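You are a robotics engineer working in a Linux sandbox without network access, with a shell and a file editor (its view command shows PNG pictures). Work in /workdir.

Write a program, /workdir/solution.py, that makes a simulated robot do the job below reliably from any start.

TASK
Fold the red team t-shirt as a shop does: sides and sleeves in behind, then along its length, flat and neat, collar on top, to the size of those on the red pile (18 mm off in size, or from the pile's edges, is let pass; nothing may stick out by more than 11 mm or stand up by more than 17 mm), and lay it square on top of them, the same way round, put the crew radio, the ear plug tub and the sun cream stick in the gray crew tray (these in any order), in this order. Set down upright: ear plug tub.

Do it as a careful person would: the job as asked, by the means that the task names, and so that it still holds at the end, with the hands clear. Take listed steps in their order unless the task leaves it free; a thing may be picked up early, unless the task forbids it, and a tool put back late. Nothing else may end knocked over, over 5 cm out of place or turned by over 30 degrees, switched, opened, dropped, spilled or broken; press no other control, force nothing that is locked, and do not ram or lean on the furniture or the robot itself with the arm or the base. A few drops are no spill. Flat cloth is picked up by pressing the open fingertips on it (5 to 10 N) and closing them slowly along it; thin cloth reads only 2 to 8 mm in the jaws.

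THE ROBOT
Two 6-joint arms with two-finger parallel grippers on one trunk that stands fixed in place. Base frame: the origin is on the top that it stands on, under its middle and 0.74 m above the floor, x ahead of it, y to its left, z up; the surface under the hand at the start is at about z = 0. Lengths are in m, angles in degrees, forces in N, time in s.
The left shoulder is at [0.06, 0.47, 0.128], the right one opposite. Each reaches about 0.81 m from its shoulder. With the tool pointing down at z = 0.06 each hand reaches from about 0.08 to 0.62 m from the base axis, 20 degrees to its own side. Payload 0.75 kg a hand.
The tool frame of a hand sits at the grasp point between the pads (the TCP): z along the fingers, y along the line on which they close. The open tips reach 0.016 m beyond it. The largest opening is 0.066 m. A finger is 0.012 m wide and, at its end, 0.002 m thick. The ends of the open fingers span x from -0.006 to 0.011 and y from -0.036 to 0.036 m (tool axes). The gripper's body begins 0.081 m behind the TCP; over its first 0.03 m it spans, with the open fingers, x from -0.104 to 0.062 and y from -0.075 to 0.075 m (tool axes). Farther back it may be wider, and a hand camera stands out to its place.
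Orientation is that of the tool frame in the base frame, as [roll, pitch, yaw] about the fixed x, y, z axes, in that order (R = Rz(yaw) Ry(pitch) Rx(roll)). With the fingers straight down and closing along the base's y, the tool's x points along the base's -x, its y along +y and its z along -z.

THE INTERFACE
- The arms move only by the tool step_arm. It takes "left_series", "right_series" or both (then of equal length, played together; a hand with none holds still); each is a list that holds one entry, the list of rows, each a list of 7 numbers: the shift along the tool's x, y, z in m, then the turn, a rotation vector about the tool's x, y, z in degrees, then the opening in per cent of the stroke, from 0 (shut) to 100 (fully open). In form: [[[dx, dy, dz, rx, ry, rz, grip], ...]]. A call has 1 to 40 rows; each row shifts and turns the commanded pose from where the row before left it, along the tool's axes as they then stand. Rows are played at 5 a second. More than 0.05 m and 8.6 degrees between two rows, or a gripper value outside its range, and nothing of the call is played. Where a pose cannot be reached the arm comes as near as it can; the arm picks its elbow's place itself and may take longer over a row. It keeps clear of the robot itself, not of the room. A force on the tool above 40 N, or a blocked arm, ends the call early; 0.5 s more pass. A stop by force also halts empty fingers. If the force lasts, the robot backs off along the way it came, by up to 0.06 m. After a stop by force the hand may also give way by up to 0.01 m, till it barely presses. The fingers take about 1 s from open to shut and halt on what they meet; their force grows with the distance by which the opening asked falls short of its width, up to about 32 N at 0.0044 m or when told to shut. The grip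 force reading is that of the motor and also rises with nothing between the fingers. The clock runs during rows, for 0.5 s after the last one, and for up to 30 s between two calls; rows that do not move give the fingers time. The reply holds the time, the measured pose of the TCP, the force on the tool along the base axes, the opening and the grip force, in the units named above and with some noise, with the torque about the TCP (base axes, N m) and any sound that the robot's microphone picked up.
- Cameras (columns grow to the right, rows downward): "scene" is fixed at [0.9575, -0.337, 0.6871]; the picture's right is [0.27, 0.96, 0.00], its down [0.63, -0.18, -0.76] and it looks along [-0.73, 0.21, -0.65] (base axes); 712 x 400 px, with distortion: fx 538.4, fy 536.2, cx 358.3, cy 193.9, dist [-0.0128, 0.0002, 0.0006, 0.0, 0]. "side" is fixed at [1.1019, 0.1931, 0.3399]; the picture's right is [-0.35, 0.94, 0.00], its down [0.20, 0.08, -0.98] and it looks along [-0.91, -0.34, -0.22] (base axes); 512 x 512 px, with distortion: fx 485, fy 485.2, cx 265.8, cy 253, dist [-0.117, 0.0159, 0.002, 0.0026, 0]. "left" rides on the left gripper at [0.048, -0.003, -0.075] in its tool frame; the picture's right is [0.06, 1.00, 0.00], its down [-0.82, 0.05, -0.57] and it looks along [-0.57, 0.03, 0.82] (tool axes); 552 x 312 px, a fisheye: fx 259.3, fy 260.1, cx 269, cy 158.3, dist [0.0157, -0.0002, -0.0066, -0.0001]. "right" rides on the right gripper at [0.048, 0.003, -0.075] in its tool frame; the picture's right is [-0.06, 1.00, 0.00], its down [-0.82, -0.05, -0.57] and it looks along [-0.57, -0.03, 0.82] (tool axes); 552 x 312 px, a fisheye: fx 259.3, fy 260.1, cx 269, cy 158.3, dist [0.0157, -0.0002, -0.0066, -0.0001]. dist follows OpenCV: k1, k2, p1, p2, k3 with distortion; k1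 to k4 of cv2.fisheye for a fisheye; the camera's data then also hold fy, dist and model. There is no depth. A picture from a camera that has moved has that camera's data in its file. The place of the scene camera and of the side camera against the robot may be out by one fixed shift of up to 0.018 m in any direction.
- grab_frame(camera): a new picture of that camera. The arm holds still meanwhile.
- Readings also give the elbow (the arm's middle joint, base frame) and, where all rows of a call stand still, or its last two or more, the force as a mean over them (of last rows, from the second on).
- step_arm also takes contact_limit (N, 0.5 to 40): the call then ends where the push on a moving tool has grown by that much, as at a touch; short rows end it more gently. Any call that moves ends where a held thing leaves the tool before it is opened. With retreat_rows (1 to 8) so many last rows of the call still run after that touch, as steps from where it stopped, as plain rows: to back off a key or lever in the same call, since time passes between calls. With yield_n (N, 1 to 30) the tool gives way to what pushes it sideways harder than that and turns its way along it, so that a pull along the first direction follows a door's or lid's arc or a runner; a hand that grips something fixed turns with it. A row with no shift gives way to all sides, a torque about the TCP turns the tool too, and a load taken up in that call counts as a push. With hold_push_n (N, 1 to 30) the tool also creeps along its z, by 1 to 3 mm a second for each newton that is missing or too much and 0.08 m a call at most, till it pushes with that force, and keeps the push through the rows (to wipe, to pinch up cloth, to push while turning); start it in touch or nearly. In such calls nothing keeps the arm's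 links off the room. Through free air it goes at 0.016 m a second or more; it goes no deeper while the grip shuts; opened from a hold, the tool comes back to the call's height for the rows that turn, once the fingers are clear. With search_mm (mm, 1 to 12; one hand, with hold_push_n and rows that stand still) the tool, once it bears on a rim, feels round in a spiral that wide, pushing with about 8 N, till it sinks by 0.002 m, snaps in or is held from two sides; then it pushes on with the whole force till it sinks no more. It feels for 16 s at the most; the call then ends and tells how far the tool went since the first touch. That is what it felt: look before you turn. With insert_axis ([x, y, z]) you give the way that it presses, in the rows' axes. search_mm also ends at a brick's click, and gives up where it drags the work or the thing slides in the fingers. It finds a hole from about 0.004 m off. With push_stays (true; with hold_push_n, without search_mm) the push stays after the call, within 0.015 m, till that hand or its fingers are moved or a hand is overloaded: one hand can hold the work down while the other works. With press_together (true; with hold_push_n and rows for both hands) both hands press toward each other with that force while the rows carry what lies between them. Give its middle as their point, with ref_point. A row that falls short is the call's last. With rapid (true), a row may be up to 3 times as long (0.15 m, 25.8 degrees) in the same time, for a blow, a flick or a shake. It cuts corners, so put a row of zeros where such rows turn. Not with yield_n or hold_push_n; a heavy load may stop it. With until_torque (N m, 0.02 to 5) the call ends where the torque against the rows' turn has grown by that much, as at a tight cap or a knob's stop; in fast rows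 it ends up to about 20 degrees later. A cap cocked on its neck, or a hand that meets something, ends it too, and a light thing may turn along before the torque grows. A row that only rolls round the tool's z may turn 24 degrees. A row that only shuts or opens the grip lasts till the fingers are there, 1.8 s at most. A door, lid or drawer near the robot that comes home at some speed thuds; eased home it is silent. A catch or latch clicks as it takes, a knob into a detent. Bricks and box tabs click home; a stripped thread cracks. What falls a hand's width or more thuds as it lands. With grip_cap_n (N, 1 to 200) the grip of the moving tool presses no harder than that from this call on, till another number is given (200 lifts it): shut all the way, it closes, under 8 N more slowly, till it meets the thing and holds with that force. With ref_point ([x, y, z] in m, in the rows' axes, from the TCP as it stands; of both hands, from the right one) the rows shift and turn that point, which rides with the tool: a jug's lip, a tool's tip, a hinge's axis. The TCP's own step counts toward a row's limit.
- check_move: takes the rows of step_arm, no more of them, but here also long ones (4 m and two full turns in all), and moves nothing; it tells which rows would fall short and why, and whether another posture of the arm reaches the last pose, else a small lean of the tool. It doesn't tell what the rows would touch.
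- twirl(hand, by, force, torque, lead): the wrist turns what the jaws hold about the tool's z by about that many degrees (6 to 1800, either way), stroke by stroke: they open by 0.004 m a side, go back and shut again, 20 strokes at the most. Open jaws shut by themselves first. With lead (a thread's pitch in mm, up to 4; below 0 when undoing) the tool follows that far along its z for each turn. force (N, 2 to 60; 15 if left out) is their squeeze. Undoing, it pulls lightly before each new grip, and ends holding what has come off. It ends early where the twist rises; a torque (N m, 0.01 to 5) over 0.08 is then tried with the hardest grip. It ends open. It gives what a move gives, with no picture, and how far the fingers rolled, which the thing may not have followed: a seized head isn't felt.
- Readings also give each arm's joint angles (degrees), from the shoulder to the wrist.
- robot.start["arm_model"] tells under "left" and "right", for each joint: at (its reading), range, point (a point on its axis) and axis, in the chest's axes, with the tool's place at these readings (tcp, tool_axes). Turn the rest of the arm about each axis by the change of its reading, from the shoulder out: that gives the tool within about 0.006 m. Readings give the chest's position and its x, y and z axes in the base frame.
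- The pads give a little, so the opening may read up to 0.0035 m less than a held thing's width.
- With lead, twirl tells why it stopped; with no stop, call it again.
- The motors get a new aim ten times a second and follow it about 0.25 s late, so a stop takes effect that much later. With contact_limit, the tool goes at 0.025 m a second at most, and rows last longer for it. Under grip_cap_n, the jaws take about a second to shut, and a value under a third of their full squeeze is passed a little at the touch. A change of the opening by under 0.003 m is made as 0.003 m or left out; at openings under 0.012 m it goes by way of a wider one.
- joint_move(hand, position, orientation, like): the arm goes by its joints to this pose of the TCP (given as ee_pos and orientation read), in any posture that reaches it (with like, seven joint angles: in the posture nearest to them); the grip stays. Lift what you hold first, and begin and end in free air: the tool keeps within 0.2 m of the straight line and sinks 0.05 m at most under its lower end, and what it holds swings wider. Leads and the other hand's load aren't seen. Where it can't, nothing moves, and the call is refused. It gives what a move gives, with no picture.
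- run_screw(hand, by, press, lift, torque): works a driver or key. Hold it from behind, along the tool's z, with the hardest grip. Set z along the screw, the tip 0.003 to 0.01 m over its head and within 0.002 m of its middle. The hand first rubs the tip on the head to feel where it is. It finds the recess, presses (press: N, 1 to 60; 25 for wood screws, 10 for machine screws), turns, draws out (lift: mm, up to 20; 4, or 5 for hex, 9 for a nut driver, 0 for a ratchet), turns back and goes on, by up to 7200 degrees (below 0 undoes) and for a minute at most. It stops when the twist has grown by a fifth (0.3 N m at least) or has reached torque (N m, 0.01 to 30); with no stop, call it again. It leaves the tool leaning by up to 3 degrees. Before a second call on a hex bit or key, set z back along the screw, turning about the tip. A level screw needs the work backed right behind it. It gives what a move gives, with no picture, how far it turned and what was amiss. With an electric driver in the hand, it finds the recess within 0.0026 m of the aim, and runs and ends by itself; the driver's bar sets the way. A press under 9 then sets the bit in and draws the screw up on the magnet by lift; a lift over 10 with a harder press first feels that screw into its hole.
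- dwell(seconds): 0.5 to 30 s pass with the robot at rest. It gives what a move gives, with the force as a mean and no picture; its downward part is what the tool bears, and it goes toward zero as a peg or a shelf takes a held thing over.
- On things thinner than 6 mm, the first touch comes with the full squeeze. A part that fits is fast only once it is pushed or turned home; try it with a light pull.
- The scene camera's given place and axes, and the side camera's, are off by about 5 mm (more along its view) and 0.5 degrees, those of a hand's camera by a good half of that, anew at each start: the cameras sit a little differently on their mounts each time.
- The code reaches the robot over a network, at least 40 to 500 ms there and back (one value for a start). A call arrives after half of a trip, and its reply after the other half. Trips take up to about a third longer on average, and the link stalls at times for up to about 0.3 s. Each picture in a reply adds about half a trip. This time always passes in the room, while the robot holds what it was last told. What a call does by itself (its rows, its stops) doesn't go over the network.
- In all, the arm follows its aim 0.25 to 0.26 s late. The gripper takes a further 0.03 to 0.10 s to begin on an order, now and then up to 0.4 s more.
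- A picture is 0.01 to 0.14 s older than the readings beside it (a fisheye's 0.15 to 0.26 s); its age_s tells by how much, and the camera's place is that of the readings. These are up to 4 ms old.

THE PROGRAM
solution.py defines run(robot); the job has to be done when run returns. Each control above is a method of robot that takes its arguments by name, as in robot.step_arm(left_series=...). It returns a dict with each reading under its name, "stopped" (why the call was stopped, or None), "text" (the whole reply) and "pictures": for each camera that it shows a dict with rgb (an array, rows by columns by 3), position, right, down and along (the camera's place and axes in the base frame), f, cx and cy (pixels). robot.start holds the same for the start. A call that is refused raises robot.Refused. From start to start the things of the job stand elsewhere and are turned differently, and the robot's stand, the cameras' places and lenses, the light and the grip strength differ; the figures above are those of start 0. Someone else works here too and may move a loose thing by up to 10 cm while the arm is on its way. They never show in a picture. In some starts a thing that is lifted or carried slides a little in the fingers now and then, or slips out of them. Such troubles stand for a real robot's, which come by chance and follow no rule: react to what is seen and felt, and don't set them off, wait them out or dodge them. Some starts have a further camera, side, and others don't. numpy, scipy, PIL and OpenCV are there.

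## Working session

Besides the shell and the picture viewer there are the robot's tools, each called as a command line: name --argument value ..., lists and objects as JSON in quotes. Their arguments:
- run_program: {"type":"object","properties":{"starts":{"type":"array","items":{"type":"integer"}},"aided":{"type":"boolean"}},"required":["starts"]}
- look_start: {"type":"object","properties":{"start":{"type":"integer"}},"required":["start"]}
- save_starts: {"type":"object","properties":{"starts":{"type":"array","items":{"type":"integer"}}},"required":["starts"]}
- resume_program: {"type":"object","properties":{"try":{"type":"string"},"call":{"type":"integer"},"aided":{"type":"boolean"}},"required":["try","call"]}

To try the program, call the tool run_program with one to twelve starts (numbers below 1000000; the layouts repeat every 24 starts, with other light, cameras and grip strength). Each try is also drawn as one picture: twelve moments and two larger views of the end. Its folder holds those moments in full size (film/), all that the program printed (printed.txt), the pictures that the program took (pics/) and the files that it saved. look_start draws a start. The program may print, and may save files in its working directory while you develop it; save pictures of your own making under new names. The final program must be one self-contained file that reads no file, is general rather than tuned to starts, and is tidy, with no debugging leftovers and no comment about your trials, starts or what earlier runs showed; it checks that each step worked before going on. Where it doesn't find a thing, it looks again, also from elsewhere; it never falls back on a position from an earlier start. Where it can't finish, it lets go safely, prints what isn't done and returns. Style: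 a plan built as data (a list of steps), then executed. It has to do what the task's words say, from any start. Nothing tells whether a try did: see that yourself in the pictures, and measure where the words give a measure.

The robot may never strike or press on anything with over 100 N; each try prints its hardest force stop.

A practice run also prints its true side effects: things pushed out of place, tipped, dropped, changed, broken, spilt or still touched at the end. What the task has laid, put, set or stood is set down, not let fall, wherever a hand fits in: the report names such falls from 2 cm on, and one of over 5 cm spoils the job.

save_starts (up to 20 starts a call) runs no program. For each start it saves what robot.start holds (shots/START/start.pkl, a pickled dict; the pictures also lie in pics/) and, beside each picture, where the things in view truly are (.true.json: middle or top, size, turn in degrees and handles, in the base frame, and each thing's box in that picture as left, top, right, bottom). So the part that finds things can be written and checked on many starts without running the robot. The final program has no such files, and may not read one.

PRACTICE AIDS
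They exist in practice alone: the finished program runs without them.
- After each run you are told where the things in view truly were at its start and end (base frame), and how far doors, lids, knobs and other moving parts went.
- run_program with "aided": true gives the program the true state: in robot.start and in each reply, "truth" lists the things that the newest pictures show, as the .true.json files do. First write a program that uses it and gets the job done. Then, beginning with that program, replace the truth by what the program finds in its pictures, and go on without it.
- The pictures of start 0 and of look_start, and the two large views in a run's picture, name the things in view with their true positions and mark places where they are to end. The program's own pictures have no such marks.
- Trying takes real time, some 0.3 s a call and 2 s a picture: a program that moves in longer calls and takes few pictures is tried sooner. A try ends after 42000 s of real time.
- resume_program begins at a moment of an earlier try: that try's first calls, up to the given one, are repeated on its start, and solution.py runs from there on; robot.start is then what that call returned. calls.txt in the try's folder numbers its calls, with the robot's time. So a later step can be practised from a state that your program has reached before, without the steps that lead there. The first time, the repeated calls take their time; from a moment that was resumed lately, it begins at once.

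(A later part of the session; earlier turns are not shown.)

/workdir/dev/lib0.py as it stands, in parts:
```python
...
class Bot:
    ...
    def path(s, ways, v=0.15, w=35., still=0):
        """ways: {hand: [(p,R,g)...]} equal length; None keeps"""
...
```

```bash
cd /workdir && export OMP_NUM_THREADS=1 && python dev/so.py 098 && cp view/a.png view/so098.png && python dev/so.py 097 >/dev/null && cp view/a.png view/so097.png; cat dev/rp.py dev/tl.py dev/x_lay4.py dev/x_res.py dev/x_top.py; nproc
```

```text
098/253 size 258x235 fill 0.89 beyond median edge: near,far,left,right [4, 2, 9, 11]
098/254 size 251x221 fill 0.88 beyond median edge: near,far,left,right [9, 3, 6, 6]
098/258 size 247x218 fill 0.92 beyond median edge: near,far,left,right [2, 6, 4, 8]
098/262 size 253x235 fill 0.88 beyond median edge: near,far,left,right [6, 2, 12, 13]
098/265 size 250x227 fill 0.91 beyond median edge: near,far,left,right [6, 1, 6, 7]
098/266 size 251x239 fill 0.89 beyond median edge: near,far,left,right [7, 7, 13, 10]
098/267 size 255x223 fill 0.88 beyond median edge: near,far,left,right [13, 1, 6, 9]
098/268 size 252x232 fill 0.88 beyond median edge: near,far,left,right [11, 2, 11, 9]
098/270 size 253x229 fill 0.86 beyond median edge: near,far,left,right [8, 2, 14, 14]
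098/271 size 250x221 fill 0.89 beyond median edge: near,far,left,right [6, 8, 8, 12]
098/273 size 251x234 fill 0.87 beyond median edge: near,far,left,right [4, 2, 13, 17]
098/275 size 249x216 fill 0.90 beyond median edge: near,far,left,right [9, 1, 7, 9]
# offline replay of an unaided run: load(d) -> rig, views (calibrated)
import glob, json, sys, os, pickle
sys.path.insert(0,'/workdir/dev')
exec(''.join(open(f).read() for f in sorted(glob.glob('/workdir/src/[0-9]*.py'))))
np.set_printoptions(linewidth=200, suppress=True, precision=3)
def mount(h):
    s = 1 if h == 'left' else -1
    r = unit(np.array([0.06*s, .9982, 0])); a = unit(np.array([-.5732, .0345*s, .8188])); a = unit(a - r*(a@r))
    return np.array([.0475, -.003*s, -.075]), np.column_stack([r, np.cross(a, r), a])
class FakeRig:
    def __init__(s):
        s.arms = {n: Arm(n) for n in HANDS}; s.scene_errors = np.zeros(6); s.reply = {}
        for a in s.arms.values(): a.pose = a.rest_pose
def load(d):
    rig = FakeRig(); views = []
    for f in sorted(glob.glob(d + '/pics/*.png')):
        n, cam = os.path.basename(f)[:-4].split('_')
        if n == '000' or cam == 'side': continue
        p = json.load(open(f[:-4] + '.json')); p['rgb'] = cv2.imread(f)[:, :, ::-1].copy()
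        if cam in HANDS:
            mp, mA = mount(cam); A = np.column_stack([p['right'], p['down'], p['along']]); U, _, Vt = np.linalg.svd(A); T = U @ Vt @ mA.T
            rig.reply = {cam + '_ee_pos': np.array(p['position']) - T @ mp, cam + '_orientation': Rotation.from_matrix(T).as_euler('xyz', degrees=True)}
        v = View(rig, cam, p); v.n = int(n); views.append(v)
    cf = d + '/cal.pkl'
    if os.path.exists(cf): rig.scene_errors, rig.arms['left'].errors, rig.arms['right'].errors, rig.open = pickle.load(open(cf, 'rb'))
    else:
        rough, _ = match_outline(views[:3], RED, Shirt(Frame(0, 0, 0)).own_outline(), range(-30, 31, 3))
        rig.open = astuple(calibrate(rig, views[:19], rough))
        pickle.dump((rig.scene_errors, rig.arms['left'].errors, rig.arms['right'].errors, rig.open), open(cf, 'wb'))
    return rig, views
def cam(v):
    p, A = v.place(); c = dict(v.picture); c['position'] = p; c['right'], c['down'], c['along'] = A.T; c['name'] = v.camera; return c
def tip(v):
    tcp, A = v.rig.arms[v.camera].true_tcp(v.joints); return tcp + TIP * A[:, 2], np.degrees(np.arctan2(-A[0, 1], A[1, 1]))
def mm(x): return np.round(np.asarray(x, float) * 1e3).astype(int).tolist()
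def fr(f): return f'({f.x*1e3:.0f},{f.y*1e3:.0f},{f.yaw:.1f})' if f else 'None'
def sh(s): return f'{fr(s.frame)} len {s.length*1e3:.0f} skew {s.skew*1e3:.0f} ' + ' '.join(f'{k}:{mm(v)}' for k, v in s.edges.items())
if __name__ == '__main__':
    rig, views = load(glob.glob('/workdir/runs/' + sys.argv[1] + '*')[0]); print(rig.open)
    for v in views[19:]:
        if v.camera in HANDS: t, y = tip(v); print(v.n, v.camera, mm(t), round(y, 1))
# tl.py run... : ortho of the package after length, on the pile after lay (left, right hand) and after return, in the TRUE upper slab's frame
import sys; sys.path.insert(0,'/workdir/dev')
import re,glob,json,pickle,cv2,numpy as np
from cam import project
def top(c,x,y,yaw,z,S=0.16,n=320,box=True,txt=''):
    u=np.linspace(S,-S,n); U,V=np.meshgrid(u,u,indexing='ij'); a=np.radians(yaw)
    P=np.dstack([x+U*np.cos(a)-V*np.sin(a),y+U*np.sin(a)+V*np.cos(a),np.full((n,n),z)])
    px=project(c,P).astype(np.float32); im=cv2.remap(c['rgb'],px[...,0],px[...,1],cv2.INTER_CUBIC)[:,:,::-1].copy()
    im=np.clip(255*(im/255.)**0.75,0,255).astype(np.uint8); k=n/(2*S)
    if box: cv2.polylines(im,[np.round(np.array([(-.1075,-.122),(.1075,-.122),(.1075,.122),(-.1075,.122)])*k+n/2).astype(np.int32)],True,(0,255,255),1)
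    cv2.putText(im,txt,(2,12),0,0.45,(255,0,0),1); return im
def info(d):
    step=None; o={}
    for l in open(d+'/log.txt'):
        if l.startswith('== '): step=l.split()[1]
        m=re.match(r'   TRUE folded.*(\[.*\]) (\S+)',l)
        if m and json.loads(m[1])[2]>20: o[step]=(*(np.array(json.loads(m[1])[:2])/1e3),float(m[2])-90)
        m=re.match(r'   shirt fit   \((.*?)\)',l)
        if m: o['fit'+step]=[float(x) for x in m[1].split(',')]
    return o
if __name__=='__main__':
  cols=[]
  for a in sys.argv[1:]:
    for d in sorted(glob.glob(f'/workdir/runs/{a}*')):
        o=info(d); col=[]; nm=d.split('/')[-1].replace('_start','/'); Z=np.zeros((320,320,3),np.uint8)
        ld=lambda s: pickle.load(open(f'{d}/{s}.pkl','rb'))
        try:
            v=[c for c in ld('lay') if c['name'] in ('left','right')]
        except Exception: continue
        f=o.get('fitlength') 
        if f: col.append(top(v[0],f[0]/1e3+.122*np.cos(np.radians(f[2])),f[1]/1e3+.122*np.sin(np.radians(f[2])),f[2],0.015,txt=nm+' before'))
        else: col.append(Z)
        p=o.get('lay') or o.get('fetch') or info(glob.glob(f'/workdir/runs/{__import__("os").environ.get("SRC","068")}_start'+d.split('start')[1])[0])['fetch']
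        col.append(top(v[4],*p,0.055,txt=nm+' lay L') if len(v)>4 else Z)
        try: col.append(top([c for c in ld('return') if c['name']=='left'][-1],*o['return'],0.055,txt='return'))
        except Exception: col.append(top(v[5],*p,0.055,txt='lay R') if len(v)>5 else Z)
        cols.append(np.vstack(col))
  cv2.imwrite('/workdir/view/a.png',np.hstack(cols))
RADIO_AT = {0: [0.506, -0.208], 1: [0.417, -0.208], 2: [0.384, -0.236], 3: [0.499, -0.222], 4: [0.504, -0.226], 5: [0.503, -0.244], 6: [0.505, -0.224], 7: [0.572, -0.248], 8: [0.502, -0.259], 9: [0.572, -0.193], 10: [0.517, -0.218], 11: [0.523, -0.219], 12: [0.506, -0.24], 13: [0.547, -0.202], 14: [0.389, -0.239], 15: [0.566, -0.198], 16: [0.372, -0.196], 17: [0.422, -0.208], 18: [0.463, -0.238], 19: [0.562, -0.198], 20: [0.508, -0.21], 21: [0.514, -0.242], 22: [0.521, -0.218], 23: [0.563, -0.211]}
def layout(robot):
    c = next(t['centre'][:2] for t in robot.start['truth'] if t['name'] == 'crew radio')
    return min(RADIO_AT, key=lambda k: np.linalg.norm(np.subtract(RADIO_AT[k], c)))
def lay_variant(job):
    rig, pile = job.rig, job.pile; g = globals()
    k = layout(rig.robot) % len(VARIANTS); P('   VARIANT', k); o = dict(spread=0.002); o.update(VARIANTS[k])
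    shirt = find_shirt(job, job.shirt)
    room = shirt.frame.to_own(pile.at(-NEAR_FACE.depth, 0))[0]
    pinch(job, across(rig, shirt, shirt.frame, min(shirt.length - 0.014, room - 0.026), CLOTH_Z + 0.004), 0.04)
    rows = rig.route(in_turn([across(rig, shirt, pile, along / 1e3, z / 1e3, o['spread']) for along, z in o['stroke']]), speed=0.7, turn_speed=100)
    g['ROW_SHIFT'], g['ROW_TURN'] = 0.149, 25
    stop = rig.play(rows, grip_cap_n=EASY_SQUEEZE, rapid=True); say(rig, 'work_cloth')
    g['ROW_SHIFT'], g['ROW_TURN'] = 0.049, 8.4
    if stop: work_cloth(rig, stop.rows_left, EASY_SQUEEZE)
    leave_fold(rig, heading(pile.yaw))
    job.shirt = on_pile(replace(shirt, edges=dict.fromkeys(shirt.edges, FOLDED_EDGE), skew=0), pile)
    try: check_on_pile(job, 0.018)
    except Failed as e: P('   CHECK FAILED', e)
PLAN[6] = PLAN[6]._replace(action=lay_variant)
CAL={197: [[0.011596900236237245, 0.008308598289700627, -0.004647172402446947, 0.4106175760420906, -0.05567601609258981, -0.0939333626971466], [-0.4791026270155589, -0.3180274770719738, 0.628430278221619, 1.1054587945737335, -0.23565068800417152, -2.3301617493386693, -0.000943006083228037, -0.0008951818329526978, -0.0008549096514246852, -0.0004729192175140854, -0.001841700910169212, 0.0011407237205666699, -0.39232594738882, -0.04526288874547147, 0.021811709209058852], [-0.2686201446749595, -0.11219962320427784, 0.254462366158106, 1.2482770922174278, 0.48897532963275847, -0.1504813495247996, -0.001137305722916238, 0.0006596320093820751, -0.0002287642780239357, 0.0003342645384563379, -0.0019443165715181904, 0.0006121069608046682, 0.19637325902905847, -0.3702574718906508, 0.03584172690336885]], 199: [[0.008534824936833881, 0.0014584783116893805, -0.008778480738003733, 0.360334883968869, 0.08477282458211771, -0.4936046706735943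], [-0.7222242718455519, 0.05499046973554124, -0.017718667640588104, 3.4683453252053624, 0.45984126987310664, 0.6230575090210155, -0.0002746109642823408, -0.0012569755486508294, -0.00014717929482311974, 0.0016687700929908606, -0.00024075032418337957, -0.0020448153537278115, -0.19751666806336013, 0.2514339720267399, 0.006064716093307633], [0.4937502394859903, -0.014692379088877888, -0.24688467246828075, -0.19760868766151263, -0.9586534685684799, 2.779627905766405, -0.0012861103968612377, 0.0012143993812744809, -0.0004437820560662524, -0.0007038878670700618, -0.0018594519103067092, -7.967895789399898e-05, -0.10343669485792173, -0.0862187458105986, 0.04950339870373808]]}

def run(robot):
    _wrap()
    s = 197 if robot.start['time_s'] > 200 else 199
    rig = Rig(Counted(robot, 0)); job = Job(rig)
    rig.scene_errors = np.array(CAL[s][0])
    for h, e in zip(HANDS, CAL[s][1:]):
        a = rig.arms[h]; a.errors = np.array(e); rig.resume_from_reading(a); a.pose = a.pose._replace(opening=0)
    def see(tag):
        say(rig, tag); snap(rig); rig.look('left'); rig.look('right'); truths(rig)
    see('held')
    out = heading(0); base = {h: a.pose.tip.copy() for h, a in rig.arms.items()}
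    for group in (((0.004, 0, 0.019), (0.012, 0, 0.026), (0.022, 0.006, None)), ((0.03, 0.03, None),), ((0.025, 0.12, None),)):
        rig.move({h: [Pose(base[h] + away * out + rise * UP, None, o) for away, rise, o in group] for h in HANDS}, speed=0.12)
        see(str(group[-1]))
    rig.park(); see('parked')
    pickle.dump(VIEWS, open('v.pkl', 'wb'))


_run = run
class _Keep:
    def __init__(s, r): s._r = r; s.start = r.start; s.Refused = r.Refused; s.seen = {}
    def __getattr__(s, name):
        f = getattr(s._r, name)
        def g(*a, **k):
            r = f(*a, **k)
            if r.get('pictures'):
                for t in r.get('truth') or []:
                    if t['name'] == 'red team t-shirt': s.seen['shirt'] = t
                    elif 'folded' in t['name'] and t['centre'][2] > .02: s.seen['slab'] = t
            return r
        return g
def run(robot):
    import json
    del PLAN[9:]
    k = _Keep(robot); _run(k); json.dump(k.seen, open('end.json', 'w'))
1
```

View /workdir/view/so097.png

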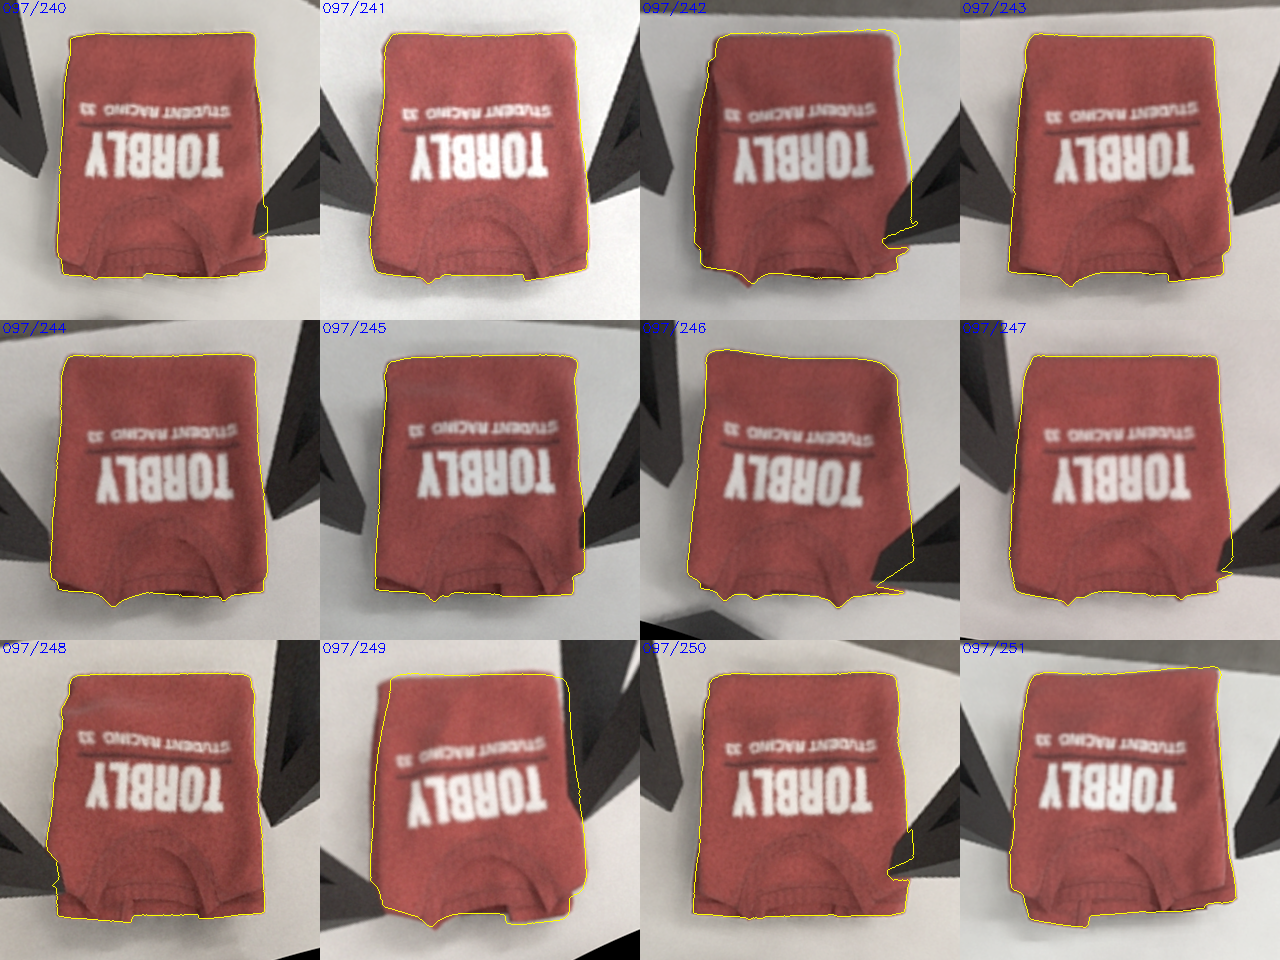

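```bash
cd /workdir && ls runs | tail -14; grep -n -i rapid runs/099_start278/calls.txt runs/099_start281/calls.txt | cut -c1-400; sed -n 118,140p runs/099_start278/calls.txt | cut -c1-200; cat dev/pq.py dev/fu.py; ls runs/099_start278/pics | tr '\n' ' ' | cut -c1-1500
```

```text
098_start273
098_start275
099_start276
099_start277
099_start278
099_start279
099_start280
099_start281
099_start282
099_start283
099_start284
099_start285
099_start286
099_start287
118 224.3 s grab_frame
119 226.8 s step_arm
120 230.8 s step_arm
121 231.0 s grab_frame
122 231.4 s grab_frame
123 233.8 s step_arm
124 234.0 s grab_frame
125 234.4 s grab_frame
126 234.8 s grab_frame
127 236.9 s step_arm
128 241.5 s step_arm
129 245.3 s step_arm
130 248.1 s step_arm
131 251.6 s step_arm
132 254.2 s step_arm
133 254.4 s grab_frame
134 254.8 s grab_frame
135 257.1 s step_arm
136 261.2 s step_arm
137 263.2 s step_arm
138 264.4 s step_arm
139 266.3 s step_arm
140 268.4 s step_arm
import sys; sys.path.insert(0,'/workdir/dev')
from rp import *
from multiprocessing import Pool
def one(d):
    rig,views=load(d); s=d[-3:]+': '; 
    pairs=[(a,b) for a,b in zip(views,views[1:]) if a.camera=='left' and b.camera=='right' and b.n==a.n+1]
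    used={v.n for p in pairs for v in p}; last=0; n=[0]
    for v in views[19:]:
        if v.n in used or v.camera=='scene':
            if n[-1]: n.append(0); s+='| '
        elif v.camera=='left':
            n[-1]+=1
            if FULL:
                q,sc=match_outline([v],RED,PILE_OUTLINE,range(-45,46,5),[np.array([[0,-.2,0],[.33,-.2,0],[.33,.16,0],[0,.16,0]])]); s+=fr(fit_place([v],RED,PILE_OUTLINE,q).values)
    return s+str(n) if FULL else d[-3:]+str(n[1:3])
FULL=len(sys.argv)>2
print(*Pool(4).map(one,sorted(glob.glob(f'/workdir/runs/{sys.argv[1]}*'))),sep='\n' if FULL else ' ')
# fu.py run... : unaided runs; shirt on the pile after lay / after smoothing (pile frame as fitted before the lay), and last look
import sys; sys.path.insert(0,'/workdir/dev')
from rp import *
from tl import top
from multiprocessing import Pool
def edges(vs,p):
    E=[]; half=[]; 
    for v,side in zip(vs,(1,-1)):
        c=cam(v); im=top(c,p.x,p.y,p.yaw,0.058,box=False).astype(float); red=(im[...,2]>1.25*im[...,1])&(im[...,2]>45); red=ndimage.binary_opening(red,iterations=1)
        red=red[:,:160] if side>0 else red[:,:159:-1]
        e=np.where(red.any(1),160-red.argmax(1),0); E.append([int(e[200:285].max()),int(e[120:200].max()),int(e[38:120].max())])
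        im=top(c,p.x,p.y,p.yaw,0.058); half.append(im[:,:160] if side>0 else im[:,160:])
    return E,np.hstack(half)
def one(d):
    nm=d.split('/')[-1].replace('_start','/')
    try:
        rig,views=load(d); sc=[i for i,v in enumerate(views) if v.camera=='scene']
        pairs=[(a,b) for a,b in zip(views,views[1:]) if a.camera=='left' and b.camera=='right' and b.n==a.n+1 and abs(tip(a)[1]-tip(b)[1])<8 and abs(tip(a)[0][2]-.2)<.012 and a.n>100]
        a,b=pairs[0]; yaw=(tip(a)[1]+tip(b)[1])/2; g=Frame(*((tip(a)[0]+tip(b)[0])/2)[:2],yaw).shifted(.15)
        pv=[v for v in views if v.n<a.n and v.camera=='left' and tip(v)[0][2]>.235][-1]
        p=fit_place([pv],RED,PILE_OUTLINE,g).values.shifted(-PILE_OFFSET)
        E0,im0=edges(pairs[0],p); E,im1=edges(pairs[-1],p)
        f=fit_shirt(list(pairs[-1]),on_pile(Shirt(p,.244,{1:FOLDED_EDGE,-1:FOLDED_EDGE}),p.shifted(PILE_OFFSET))); c=p.to_own(f.values.outline())
        s=f"{nm} lay w{max(E0[0])+max(E0[1])} | L{E[0]} R{E[1]} w{max(E[0])+max(E[1])} fit u{mm([c[:,0].min(),c[:,0].max()])} v{mm([c[:,1].min(),c[:,1].max()])} seen {f.seen:.2f}"
        lv=[v for v in views if v.camera=='left'][-1]; t,y=tip(lv)
        q,_=match_outline([lv],RED,PILE_OUTLINE,range(-45,46,5)); f=fit_shirt([lv],on_pile(f.values,q)).values; q=f.frame.shifted(f.length/2)
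        im2=top(cam(lv),q.x,q.y,q.yaw,0.058); cv2.putText(im1,nm,(2,12),0,0.45,(255,0,0),1)
        return s.replace(', ',','),np.vstack([im1,im2])
    except Exception as e: return f'{nm} {e!r}',np.zeros((640,320,3),np.uint8)
if __name__=='__main__':
    ds=[d for a in sys.argv[1:] for d in sorted(glob.glob(f'/workdir/runs/{a}*'))]
    rows=Pool(4).map(one,ds); print('\n'.join(r[0] for r in rows)); ims=[r[1] for r in rows]
    while len(ims)%6: ims.append(np.zeros_like(ims[0]))
    cv2.imwrite('/workdir/view/a.png',np.vstack([np.hstack(ims[i:i+6]) for i in range(0,len(ims),6)]))
000_left.json 000_left.png 000_right.json 000_right.png 000_scene.json 000_scene.png 000_side.json 000_side.png 003_scene.json 003_scene.png 005_left.json 005_left.png 009_right.json 009_right.png 012_left.json 012_left.png 015_left.json 015_left.png 017_left.json 017_left.png 020_left.json 020_left.png 022_left.json 022_left.png 025_left.json 025_left.png 027_left.json 027_left.png 030_left.json 030_left.png 033_right.json 033_right.png 036_right.json 036_right.png 038_right.json 038_right.png 041_right.json 041_right.png 043_right.json 043_right.png 046_right.json 046_right.png 048_right.json 048_right.png 051_right.json 051_right.png 055_left.json 055_left.png 057_left.json 057_left.png 061_left.json 061_left.png 062_right.json 062_right.png 063_scene.json 063_scene.png 074_left.json 074_left.png 075_right.json 075_right.png 078_right.json 078_right.png 079_left.json 079_left.png 080_scene.json 080_scene.png 091_left.json 091_left.png 092_right.json 092_right.png 094_left.json 094_left.png 095_right.json 095_right.png 096_scene.json 096_scene.png 105_left.json 105_left.png 106_right.json 106_right.png 108_left.json 108_left.png 114_left.json 114_left.png 120_left.json 120_left.png 126_left.json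 126_left.png 132_left.json 132_left.png 138_left.json 138_left.png 144_left.json 144_left.png 148_left.json 148_left.png 149_right.json 149_right.png 151_left.json 151_left.png 152_right.json 152_right.png 153_scene.json 153_scene.png 161_left.json 161_left.png 162_right.json 162_ri
```

```bash
cd /workdir && cat src/40_calibrate.py; cat dev/mont.py dev/lp.py dev/en.py
```

```text
# ---------------------------------------------------------------- the shirt as it lies

# One half of the shirt's pattern: u from the collar's tips to the hem, v across.
HALF_PATTERN = np.array([(0.0175, 0), (0.0155, 0.0241), (0.0088, 0.0469), (0, 0.0573), (0.0125, 0.0705),
                         (0.0503, 0.1688), (0.1198, 0.2854), (0.2239, 0.2199), (0.2067, 0.182), (0.5036, 0.182)])
SHIRT_LENGTH, BODY_HALF_WIDTH = HALF_PATTERN[-1]
SLEEVE_HALF_WIDTH = HALF_PATTERN[:, 1].max()
SHOULDER_U = 0.025
CLOTH_Z = 0.003
FOLD_HEIGHT = 0.016


@dataclass
class Shirt:
    """The shirt on a level, with its frame between the collar's tips.

    edges holds for each side that is folded in (1 left, -1 right) how far its fold lies
    from the frame's axis at the shoulder, half way down and at the far end.
    """
    frame: Frame
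    length: float = SHIRT_LENGTH
    edges: dict = field(default_factory=dict)
    skew: float = 0.0
    level: float = 0.0

    def stations(self):
        return np.linspace(SHOULDER_U, self.length, 3)

    def edge(self, side, u):
        return np.interp(u, self.stations(), self.edges[side])

    def own_outline(self):
        doubled = self.length < 0.75 * SHIRT_LENGTH
        halves = []
        for side in (1, -1):
            half = prism(HALF_PATTERN, CLOTH_Z, CLOTH_Z)
            if side in self.edges:
                top = FOLD_HEIGHT * (2 if doubled else 1) - 0.006
                half = np.vstack([half[:5], prism(np.c_[self.stations(), self.edges[side]], 0.006, top)])
            half[-1, 0] = self.length + side * self.skew
            halves.append(half * [1, side, 1, 1] + [0, 0, self.level, self.level])
        return np.vstack([halves[0], halves[1][:0:-1]])

    def outline(self):
        return placed(self.own_outline(), self.frame)

    def values(self):
        return np.concatenate([astuple(self.frame), [self.length, self.skew], *self.edges.values()])

    def with_values(self, values):
        return replace(self, frame=Frame(*values[:3]), length=values[3], skew=values[4],
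                       edges=dict(zip(self.edges, values[5:].reshape(-1, 3))))

    def centred(self):
        """The same shirt with its axis midway between two side folds."""
        if len(self.edges) < 2:
            return self
        line = np.polyfit(self.stations(), (self.edges[1] - self.edges[-1]) / 2, 1)
        frame = Frame(*self.frame.at(0, line[1])[:2], self.frame.yaw + np.degrees(line[0]))
        edges = {side: edge - side * np.polyval(line, self.stations()) for side, edge in self.edges.items()}
        return replace(self, frame=frame, edges=edges, skew=self.skew + line[0] * self.edges[1][-1])


def fit_shirt(views, guess):
    """Fit the place and the folds of a shirt. The fit's values are that shirt."""
    spread = [0.02, 0.02, 4, 0.02, 0.004] + [0.008] * 3 * len(guess.edges)
    fit = fit_outline(views, RED, lambda values: guess.with_values(values).outline(), guess.values(), spread)
    return fit._replace(values=guess.with_values(fit.values).centred())


def find_shirt(job, expected):
    """Look at the shirt from both sides, and from elsewhere if need be, and note how it lies."""
    rig, views = job.rig, []
    for shift, height, yaw in ((0, 0.22, 90), (-0.08, 0.26, 50), (0.06, 0.18, 100)):
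        poses = {}
        for hand, arm in rig.arms.items():
            v = 0.06 + (expected.edges[arm.side][1] if arm.side in expected.edges else BODY_HALF_WIDTH)
            poses[hand] = Pose(expected.frame.at(expected.length / 2 + shift, arm.side * v, height),
                               tool_axes(expected.frame.yaw - arm.side * yaw, 8), STROKE)
        views += look_from(rig, poses)
        fit = fit_shirt(views, expected)
        if fit.seen < 0.6:
            yaws = expected.frame.yaw + np.arange(-20, 21, 4)
            frame, _ = match_outline(views, RED, expected.own_outline(), yaws, [placed(PILE_OUTLINE, job.pile)])
            fit = fit_shirt(views, replace(expected, frame=frame))
        if fit.seen >= 0.6:
            job.shirt = fit.values
            return job.shirt
    raise Failed("the shirt does not have the outline that it should have")


# ---------------------------------------------------------------- calibration on the open shirt

# Looks for the left hand, mirrored for the right: u, v, height, yaw, lean, roll.
SEARCH_LOOKS = [(0.20, 0.18, 0.24, -20, -10, 0), (0.34, 0.24, 0.26, -60, -5, 0), (0.20, 0.36, 0.28, 0, -10, 0)]
CALIBRATION_LOOKS = [(0.10, 0.14, 0.22, 0, -15, 0), (0.16, 0.20, 0.13, 35, 0, 0), (0.05, 0.06, 0.08, 0, 0, 0),
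                     (0.16, 0.16, 0.12, -40, 0, 22), (0.26, 0.20, 0.17, -85, 0, 0), (0.36, 0.22, 0.10, -110, 10, 0),
                     (0.38, 0.16, 0.09, -20, 15, -20), (0.30, 0.14, 0.18, 10, 5, 0)]


def look_with_each_hand(rig, frame, looks):
    views = []
    for hand, arm in rig.arms.items():
        for u, v, z, yaw, lean, roll in looks:
            axes = tool_axes(frame.yaw + yaw * arm.side, lean, roll * arm.side)
            views += look_from(rig, {hand: Pose(frame.at(u, v * arm.side, z), axes, STROKE)})
        rig.park([hand])
    return views


def calibrate(rig, views, rough):
    """Fit the open shirt's frame and the errors of both arms and the scene camera to the shirt's outline."""
    count, pattern = len(Arm.ERROR_SPREAD), Shirt(rough).own_outline()[:, :2]
    share = {"left": slice(3, 3 + count), "right": slice(3 + count, 3 + 2 * count), "scene": slice(3 + 2 * count, None)}
    edges = [(view, view.rays(view.edge(RED)[0][::4])) for view in views]

    def residuals_for(x):
        pairs = []
        for view, rays in edges:
            errors = x[share[view.camera]]
            distances = side_distances(Frame(*x[:3]).to_own(view.on_level(rays, CLOTH_Z, errors)), pattern)
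            keep = (distances.min(1) < 0.04) & (rays @ view.place(errors)[1][2] < -0.35)
            pairs.append((view, rays[keep], distances.argmin(1)[keep]))

        def residuals(x):
            corners = np.c_[Frame(*x[:3]).to_table(pattern), np.full(len(pattern), CLOTH_Z)]
            out = []
            for view, rays, side in pairs:
                position, axes = view.place(x[share[view.camera]])
                planes = unit(np.cross(corners - position, np.roll(corners, -1, 0) - position)) @ axes
                out.append((rays * planes[side]).sum(1) * view.focal[0])
            return np.concatenate(out)
        return residuals

    spread = np.r_[0.05, 0.05, 5, Arm.ERROR_SPREAD, Arm.ERROR_SPREAD, [0.012] * 3, [0.5] * 3]
    start = np.r_[astuple(rough), np.zeros(len(spread) - 3)]
    x, misfit = robust_fit(residuals_for, start, spread, [16, 16, 12, 8, 8, 6, 4, 4, 3, 2, 2, 1.5, 1, 1, 0.7, 0.7, 0.7])
    if len(misfit) < 400 or np.median(np.abs(misfit)) > 0.5:
        return None
    rig.scene_errors = x[share["scene"]]
    for arm in rig.arms.values():
        joints = arm.joints_for(arm.pose)
        arm.errors = x[share[arm.name]]
        tcp, axes = arm.true_tcp(joints)
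        arm.pose = Pose(tcp + TIP * axes[:, 2], axes, arm.pose.opening)
    return Frame(*x[:3])


def find_open_shirt(job):
    rig, base = job.rig, Frame(0, 0, 0)
    for hand, arm in rig.arms.items():
        rig.jump(hand, arm.rest_pose)
    for look in SEARCH_LOOKS:
        views = [rig.look("scene")] + look_with_each_hand(rig, base, [look])
        rough, score = match_outline(views, RED, Shirt(base).own_outline(), range(-30, 31, 3))
        frame = score > 0.5 and calibrate(rig, views + look_with_each_hand(rig, rough, CALIBRATION_LOOKS), rough)
        if frame:
            job.shirt = Shirt(frame)
            return
    raise Failed("no open shirt is to be seen")


import sys, cv2, numpy as np, glob, os
# usage: mont.py run out cols height ids...
run,out,cols,H=sys.argv[1],sys.argv[2],int(sys.argv[3]),int(sys.argv[4])
d=glob.glob(f'runs/{run}*')[0]
fs=[]
for a in sys.argv[5:]:
    fs+=sorted(glob.glob(f'{d}/pics/{a}*.png')) or sorted(glob.glob(f'{d}/{a}*.png')) or sorted(glob.glob(f'{d}/**/{a}*.png',recursive=True))
ims=[]
for f in fs:
    im=cv2.imread(f); im=cv2.resize(im,(int(im.shape[1]*H/im.shape[0]),H),interpolation=cv2.INTER_AREA if H<im.shape[0] else cv2.INTER_CUBIC)
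    cv2.putText(im,os.path.basename(f)[:-4],(4,16),0,0.55,(0,255,255),1); ims.append(im)
rows=[np.hstack(ims[i:i+cols]) for i in range(0,len(ims),cols)]
W=max(r.shape[1] for r in rows)
cv2.imwrite(f'view/{out}.png',np.vstack([np.pad(r,((0,0),(0,W-r.shape[1]),(0,0))) for r in rows]))
import sys,glob,re,pickle,numpy as np
sys.path.insert(0,'/workdir/dev')
from sl import parse,own,I
for a in sys.argv[1:]:
  X=[]
  for d in sorted(glob.glob(f'runs/{a}*')):
    o=parse(d); L=open(d+'/log.txt').read(); k=re.search(r'VARIANT (\d+)',L)
    if 'lay' not in o or 'N' not in o['lay'] or 'H' not in o['lay'] or o['lay']['N'][2]<30: continue
    f,l=o['fetch'],o['lay']; H=l['H']; 
    def fr(h): d_=h[0]-h[1]; return ((h[0]+h[1])[:2]/2, np.degrees(np.arctan2(-d_[0],d_[1])))
    F0=fr(H[0]); F1=fr(H[-1]); 
    def st(F,t): return np.r_[own(F,t['N']),own(F,t['O']).ravel()]
    a0,a1=st(F0,f),st(F1,l); X.append(np.r_[a1-a0,a0[1],a1[1]])
    if len(sys.argv)==2: print(d[5:],k and k[1],I(X[-1]),H[-1][2:])
  X=np.array(X); print(a,len(X),'neck u,v | hemR u,v hemL u,v | sleeveL u,v sleeveR u,v | neck v0 v1'); print('  ',I(X.mean(0))); print('  ',I(X.std(0)))
import json,glob,sys,numpy as np
for d in sorted(glob.glob(f'/workdir/runs/{sys.argv[1]}*')):
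    e=json.load(open(d+'/end.json')); s,p=e['shirt'],e['slab']
    a=np.radians(p['yaw']-90); R=np.array([[np.cos(a),np.sin(a)],[-np.sin(a),np.cos(a)]])
    f=lambda q: str(np.round(1e3*R@(np.array(q[:2])-p['centre'][:2])).astype(int).tolist()).replace(' ','')
    print(d[-3:],'top',s['top_z'],'mid',f(s['centre']),'neck',f(s['neck']),'hem',*map(f,s['own_corners'][:2]),'corners',*map(f,s['corners']))
```

```bash
cd /workdir && export OMP_NUM_THREADS=1 && cat > dev/lc.py <<'EOF'
# lc.py run: calls of the lay (durations)
import sys; sys.path.insert(0,'/workdir/dev')
from rp import *
for a in sys.argv[1:]:
  for d in sorted(glob.glob(f'/workdir/runs/{a}*')):
    fs=[os.path.basename(f)[:-4].split('_') for f in sorted(glob.glob(d+'/pics/*.png'))]
    sc=[int(n) for n,c in fs if c=='scene' and int(n)>100][0]; nx=[int(n) for n,c in fs if int(n)>sc][0]
    C={int(l.split()[0]):l.split() for l in open(d+'/calls.txt') if l[0].isdigit()}
    print(d[-3:],sc,[f"{C[i][3][0]}{float(C[i][1])-float(C[i-1][1]):.1f}"+' '.join(C[i][4:]) for i in range(sc+1,nx)])
EOF
python dev/lc.py 097 099
```

```text
240 161 ['s1.5', 's4.1', 's2.3', 'g0.2', 's2.2', 's4.5', 's2.1']
241 153 ['s2.0', 's4.2', 's2.2', 's1.4', 's3.8', 's2.0', 'g0.0']
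242 147 ['g0.1', 's1.9', 's4.2', 's2.3', 's1.5', 's3.9', 's2.1']
243 153 ['s1.9', 's4.4', 's1.9', 's1.4', 's3.7', 's2.2', 'g0.1']
244 154 ['s4.1', 's2.2', 's1.3', 's3.8', 's2.2', 'g0.0', 's1.9']
245 157 ['s4.2', 's2.0', 's1.5', 's3.8', 's2.0', 'g0.1', 's1.8']
246 156 ['s2.0', 's4.3', 's1.9', 's1.5', 's3.9', 's2.3', 'g0.2']
247 104 ['s2.9', 's3.6', 's1.6', 's2.3', 'g0.2', 's3.7', 's3.6', 's1.7']
248 161 ['s2.0', 's4.3', 's2.3', 's1.5', 's3.8', 's2.1', 'g0.2', 's1.8', 's4.3', 's1.8']
249 105 ['s3.9', 's1.8', 's2.7', 'g0.3', 's3.9', 's3.7', 's1.7', 's3.0']
250 154 ['s2.3', 'g0.3', 's2.2', 's4.3', 's2.4', 's1.5', 's4.0', 's2.3', 'g0.3', 's5.8']
251 157 ['s4.3', 's2.5', 's1.4', 's3.9', 's2.1', 'g0.1', 's5.6']
276 155 ['s2.5', 's1.6', 's4.1', 's2.2', 'g0.3', 's5.5', 's5.6']
277 101 ['g0.0', 's3.6', 's3.4', 's1.4', 's2.8', 'g0.1', 's3.2', 's3.6', 's1.4', 's2.6', 'g0.0']
278 153 ['s2.2', 's4.4', 's2.4', 's1.7', 's4.0', 's2.3', 'g0.3']
279 105 ['s3.7', 's1.6', 's2.7', 'g0.3', 's4.0', 's3.7', 's1.6', 's3.1']
280 158 ['s1.9', 's1.5', 's3.9', 's2.1', 'g0.2', 's5.5', 's3.5']
281 154 ['s4.0', 's1.7', 's3.9', 's2.4', 'g0.2', 's2.1', 's4.3']
282 152 ['s1.4', 's4.0', 's2.3', 'g0.1', 's2.0', 's4.6', 's2.0', 's1.4', 's4.0', 's2.3']
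283 101 ['s1.4', 's3.2', 'g0.1', 's3.0', 's3.4', 's1.4', 's2.4', 'g0.1']
284 160 ['s2.0', 's1.6', 's4.0', 's2.4', 'g0.3', 's2.4', 's4.8']
285 154 ['s4.3', 's2.0', 's1.5', 's3.8', 's2.0', 'g0.1', 's5.4']
286 101 ['s1.4', 's3.1', 'g0.1', 's3.0', 's3.5', 's1.4', 's2.5', 'g0.1']
287 101 ['s1.4', 's3.1', 'g0.1', 's2.8', 's3.4', 's1.4', 's2.2', 'g0.1']
```

```bash
cd /workdir && cat > dev/lc.py <<'EOF'
# lc.py run: calls of the lay (durations)
import sys,glob
for a in sys.argv[1:]:
  for d in sorted(glob.glob(f'/workdir/runs/{a}*')):
    C=[l.split() for l in open(d+'/calls.txt') if l[0].isdigit()]; s=''.join(c[3][0] for c in C)
    import re
    ms=[m for m in re.finditer(r'sggg(s{4,}j*s*)gg',s)]
    m=ms[3] if len(ms)>3 else ms[-1]
    print(d[-3:],len(ms),C[m.start(1)][0],[f"{C[i][3][0]}{float(C[i][1])-float(C[i-1][1]):.1f}"+' '.join(C[i][4:]) for i in range(m.start(1),m.end(1))])
EOF
python dev/lc.py 097 099; head -5 runs/099_start278/calls.txt
```

```text
240 4 132 ['s2.2', 's4.1', 's3.8', 's2.5', 's3.5', 's2.5']
241 4 127 ['s1.6', 's4.2', 's3.6', 's2.4', 's3.4', 's2.4']
242 4 122 ['s1.5', 's4.5', 's3.6', 's2.4', 's3.6', 's2.4']
243 4 127 ['s1.9', 's4.3', 's3.8', 's2.6', 's3.4', 's2.3']
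244 4 127 ['s1.4', 's8.6', 's3.8', 's2.4', 's3.5', 's2.6']
245 4 130 ['s1.5', 's4.7', 's3.6', 's2.6', 's3.4', 's2.6']
246 4 130 ['s1.6', 's4.1', 's3.7', 's2.7', 's3.5', 's2.5']
247 4 138 ['s2.1', 's4.7', 's3.7', 's2.6', 's3.5', 's2.5']
248 4 132 ['s2.1', 's3.4', 's2.8', 's4.1', 's2.4', 's3.5', 'j0.9', 'j0.9', 's2.5']
249 4 133 ['s1.9', 's8.3', 's4.0', 's2.7', 's3.7', 's2.9']
250 4 127 ['s2.3', 's2.9', 's2.4', 's3.8', 's2.5', 's3.7', 'j1.0', 'j0.9', 's2.8']
251 4 130 ['s2.0', 's4.9', 's3.6', 's2.5', 's3.5', 's2.4']
276 4 127 ['s1.9', 's4.2', 's3.8', 's2.6', 's3.8', 's2.7']
277 4 126 ['s1.7', 's3.8', 's3.6', 's2.4', 's3.4', 's2.4']
278 4 127 ['s2.1', 's4.6', 's3.8', 's2.8', 's3.5', 's2.6']
279 4 133 ['s2.2', 's3.8', 's2.4', 's4.1', 's2.7', 's3.6', 'j1.1', 'j1.1', 's2.7']
280 4 130 ['s1.6', 's3.9', 's3.8', 's2.5', 's3.5', 's2.5']
281 4 127 ['s2.3', 's4.3', 's3.8', 's2.5', 's3.7', 's2.8']
282 4 127 ['s2.2', 's2.8', 's2.3', 's3.6', 's2.6', 's3.7', 'j0.8', 'j0.8', 's2.5']
283 4 133 ['s1.9', 's4.5', 's3.6', 's2.5', 's3.4', 's2.4']
284 4 132 ['s1.8', 's4.2', 's3.9', 's2.6', 's3.6', 's2.6']
285 4 127 ['s2.0', 's4.1', 's3.6', 's2.5', 's3.5', 's2.4']
286 4 133 ['s2.1', 's4.6', 's3.6', 's2.5', 's3.4', 's2.4']
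287 4 133 ['s1.8', 's3.6', 's2.2', 's3.6', 's2.4', 's3.4', 'j0.8', 'j0.8', 's2.4']
1 1.5 s joint_move
2 2.9 s joint_move
3 3.1 s grab_frame
4 5.4 s step_arm
5 5.6 s grab_frame
```

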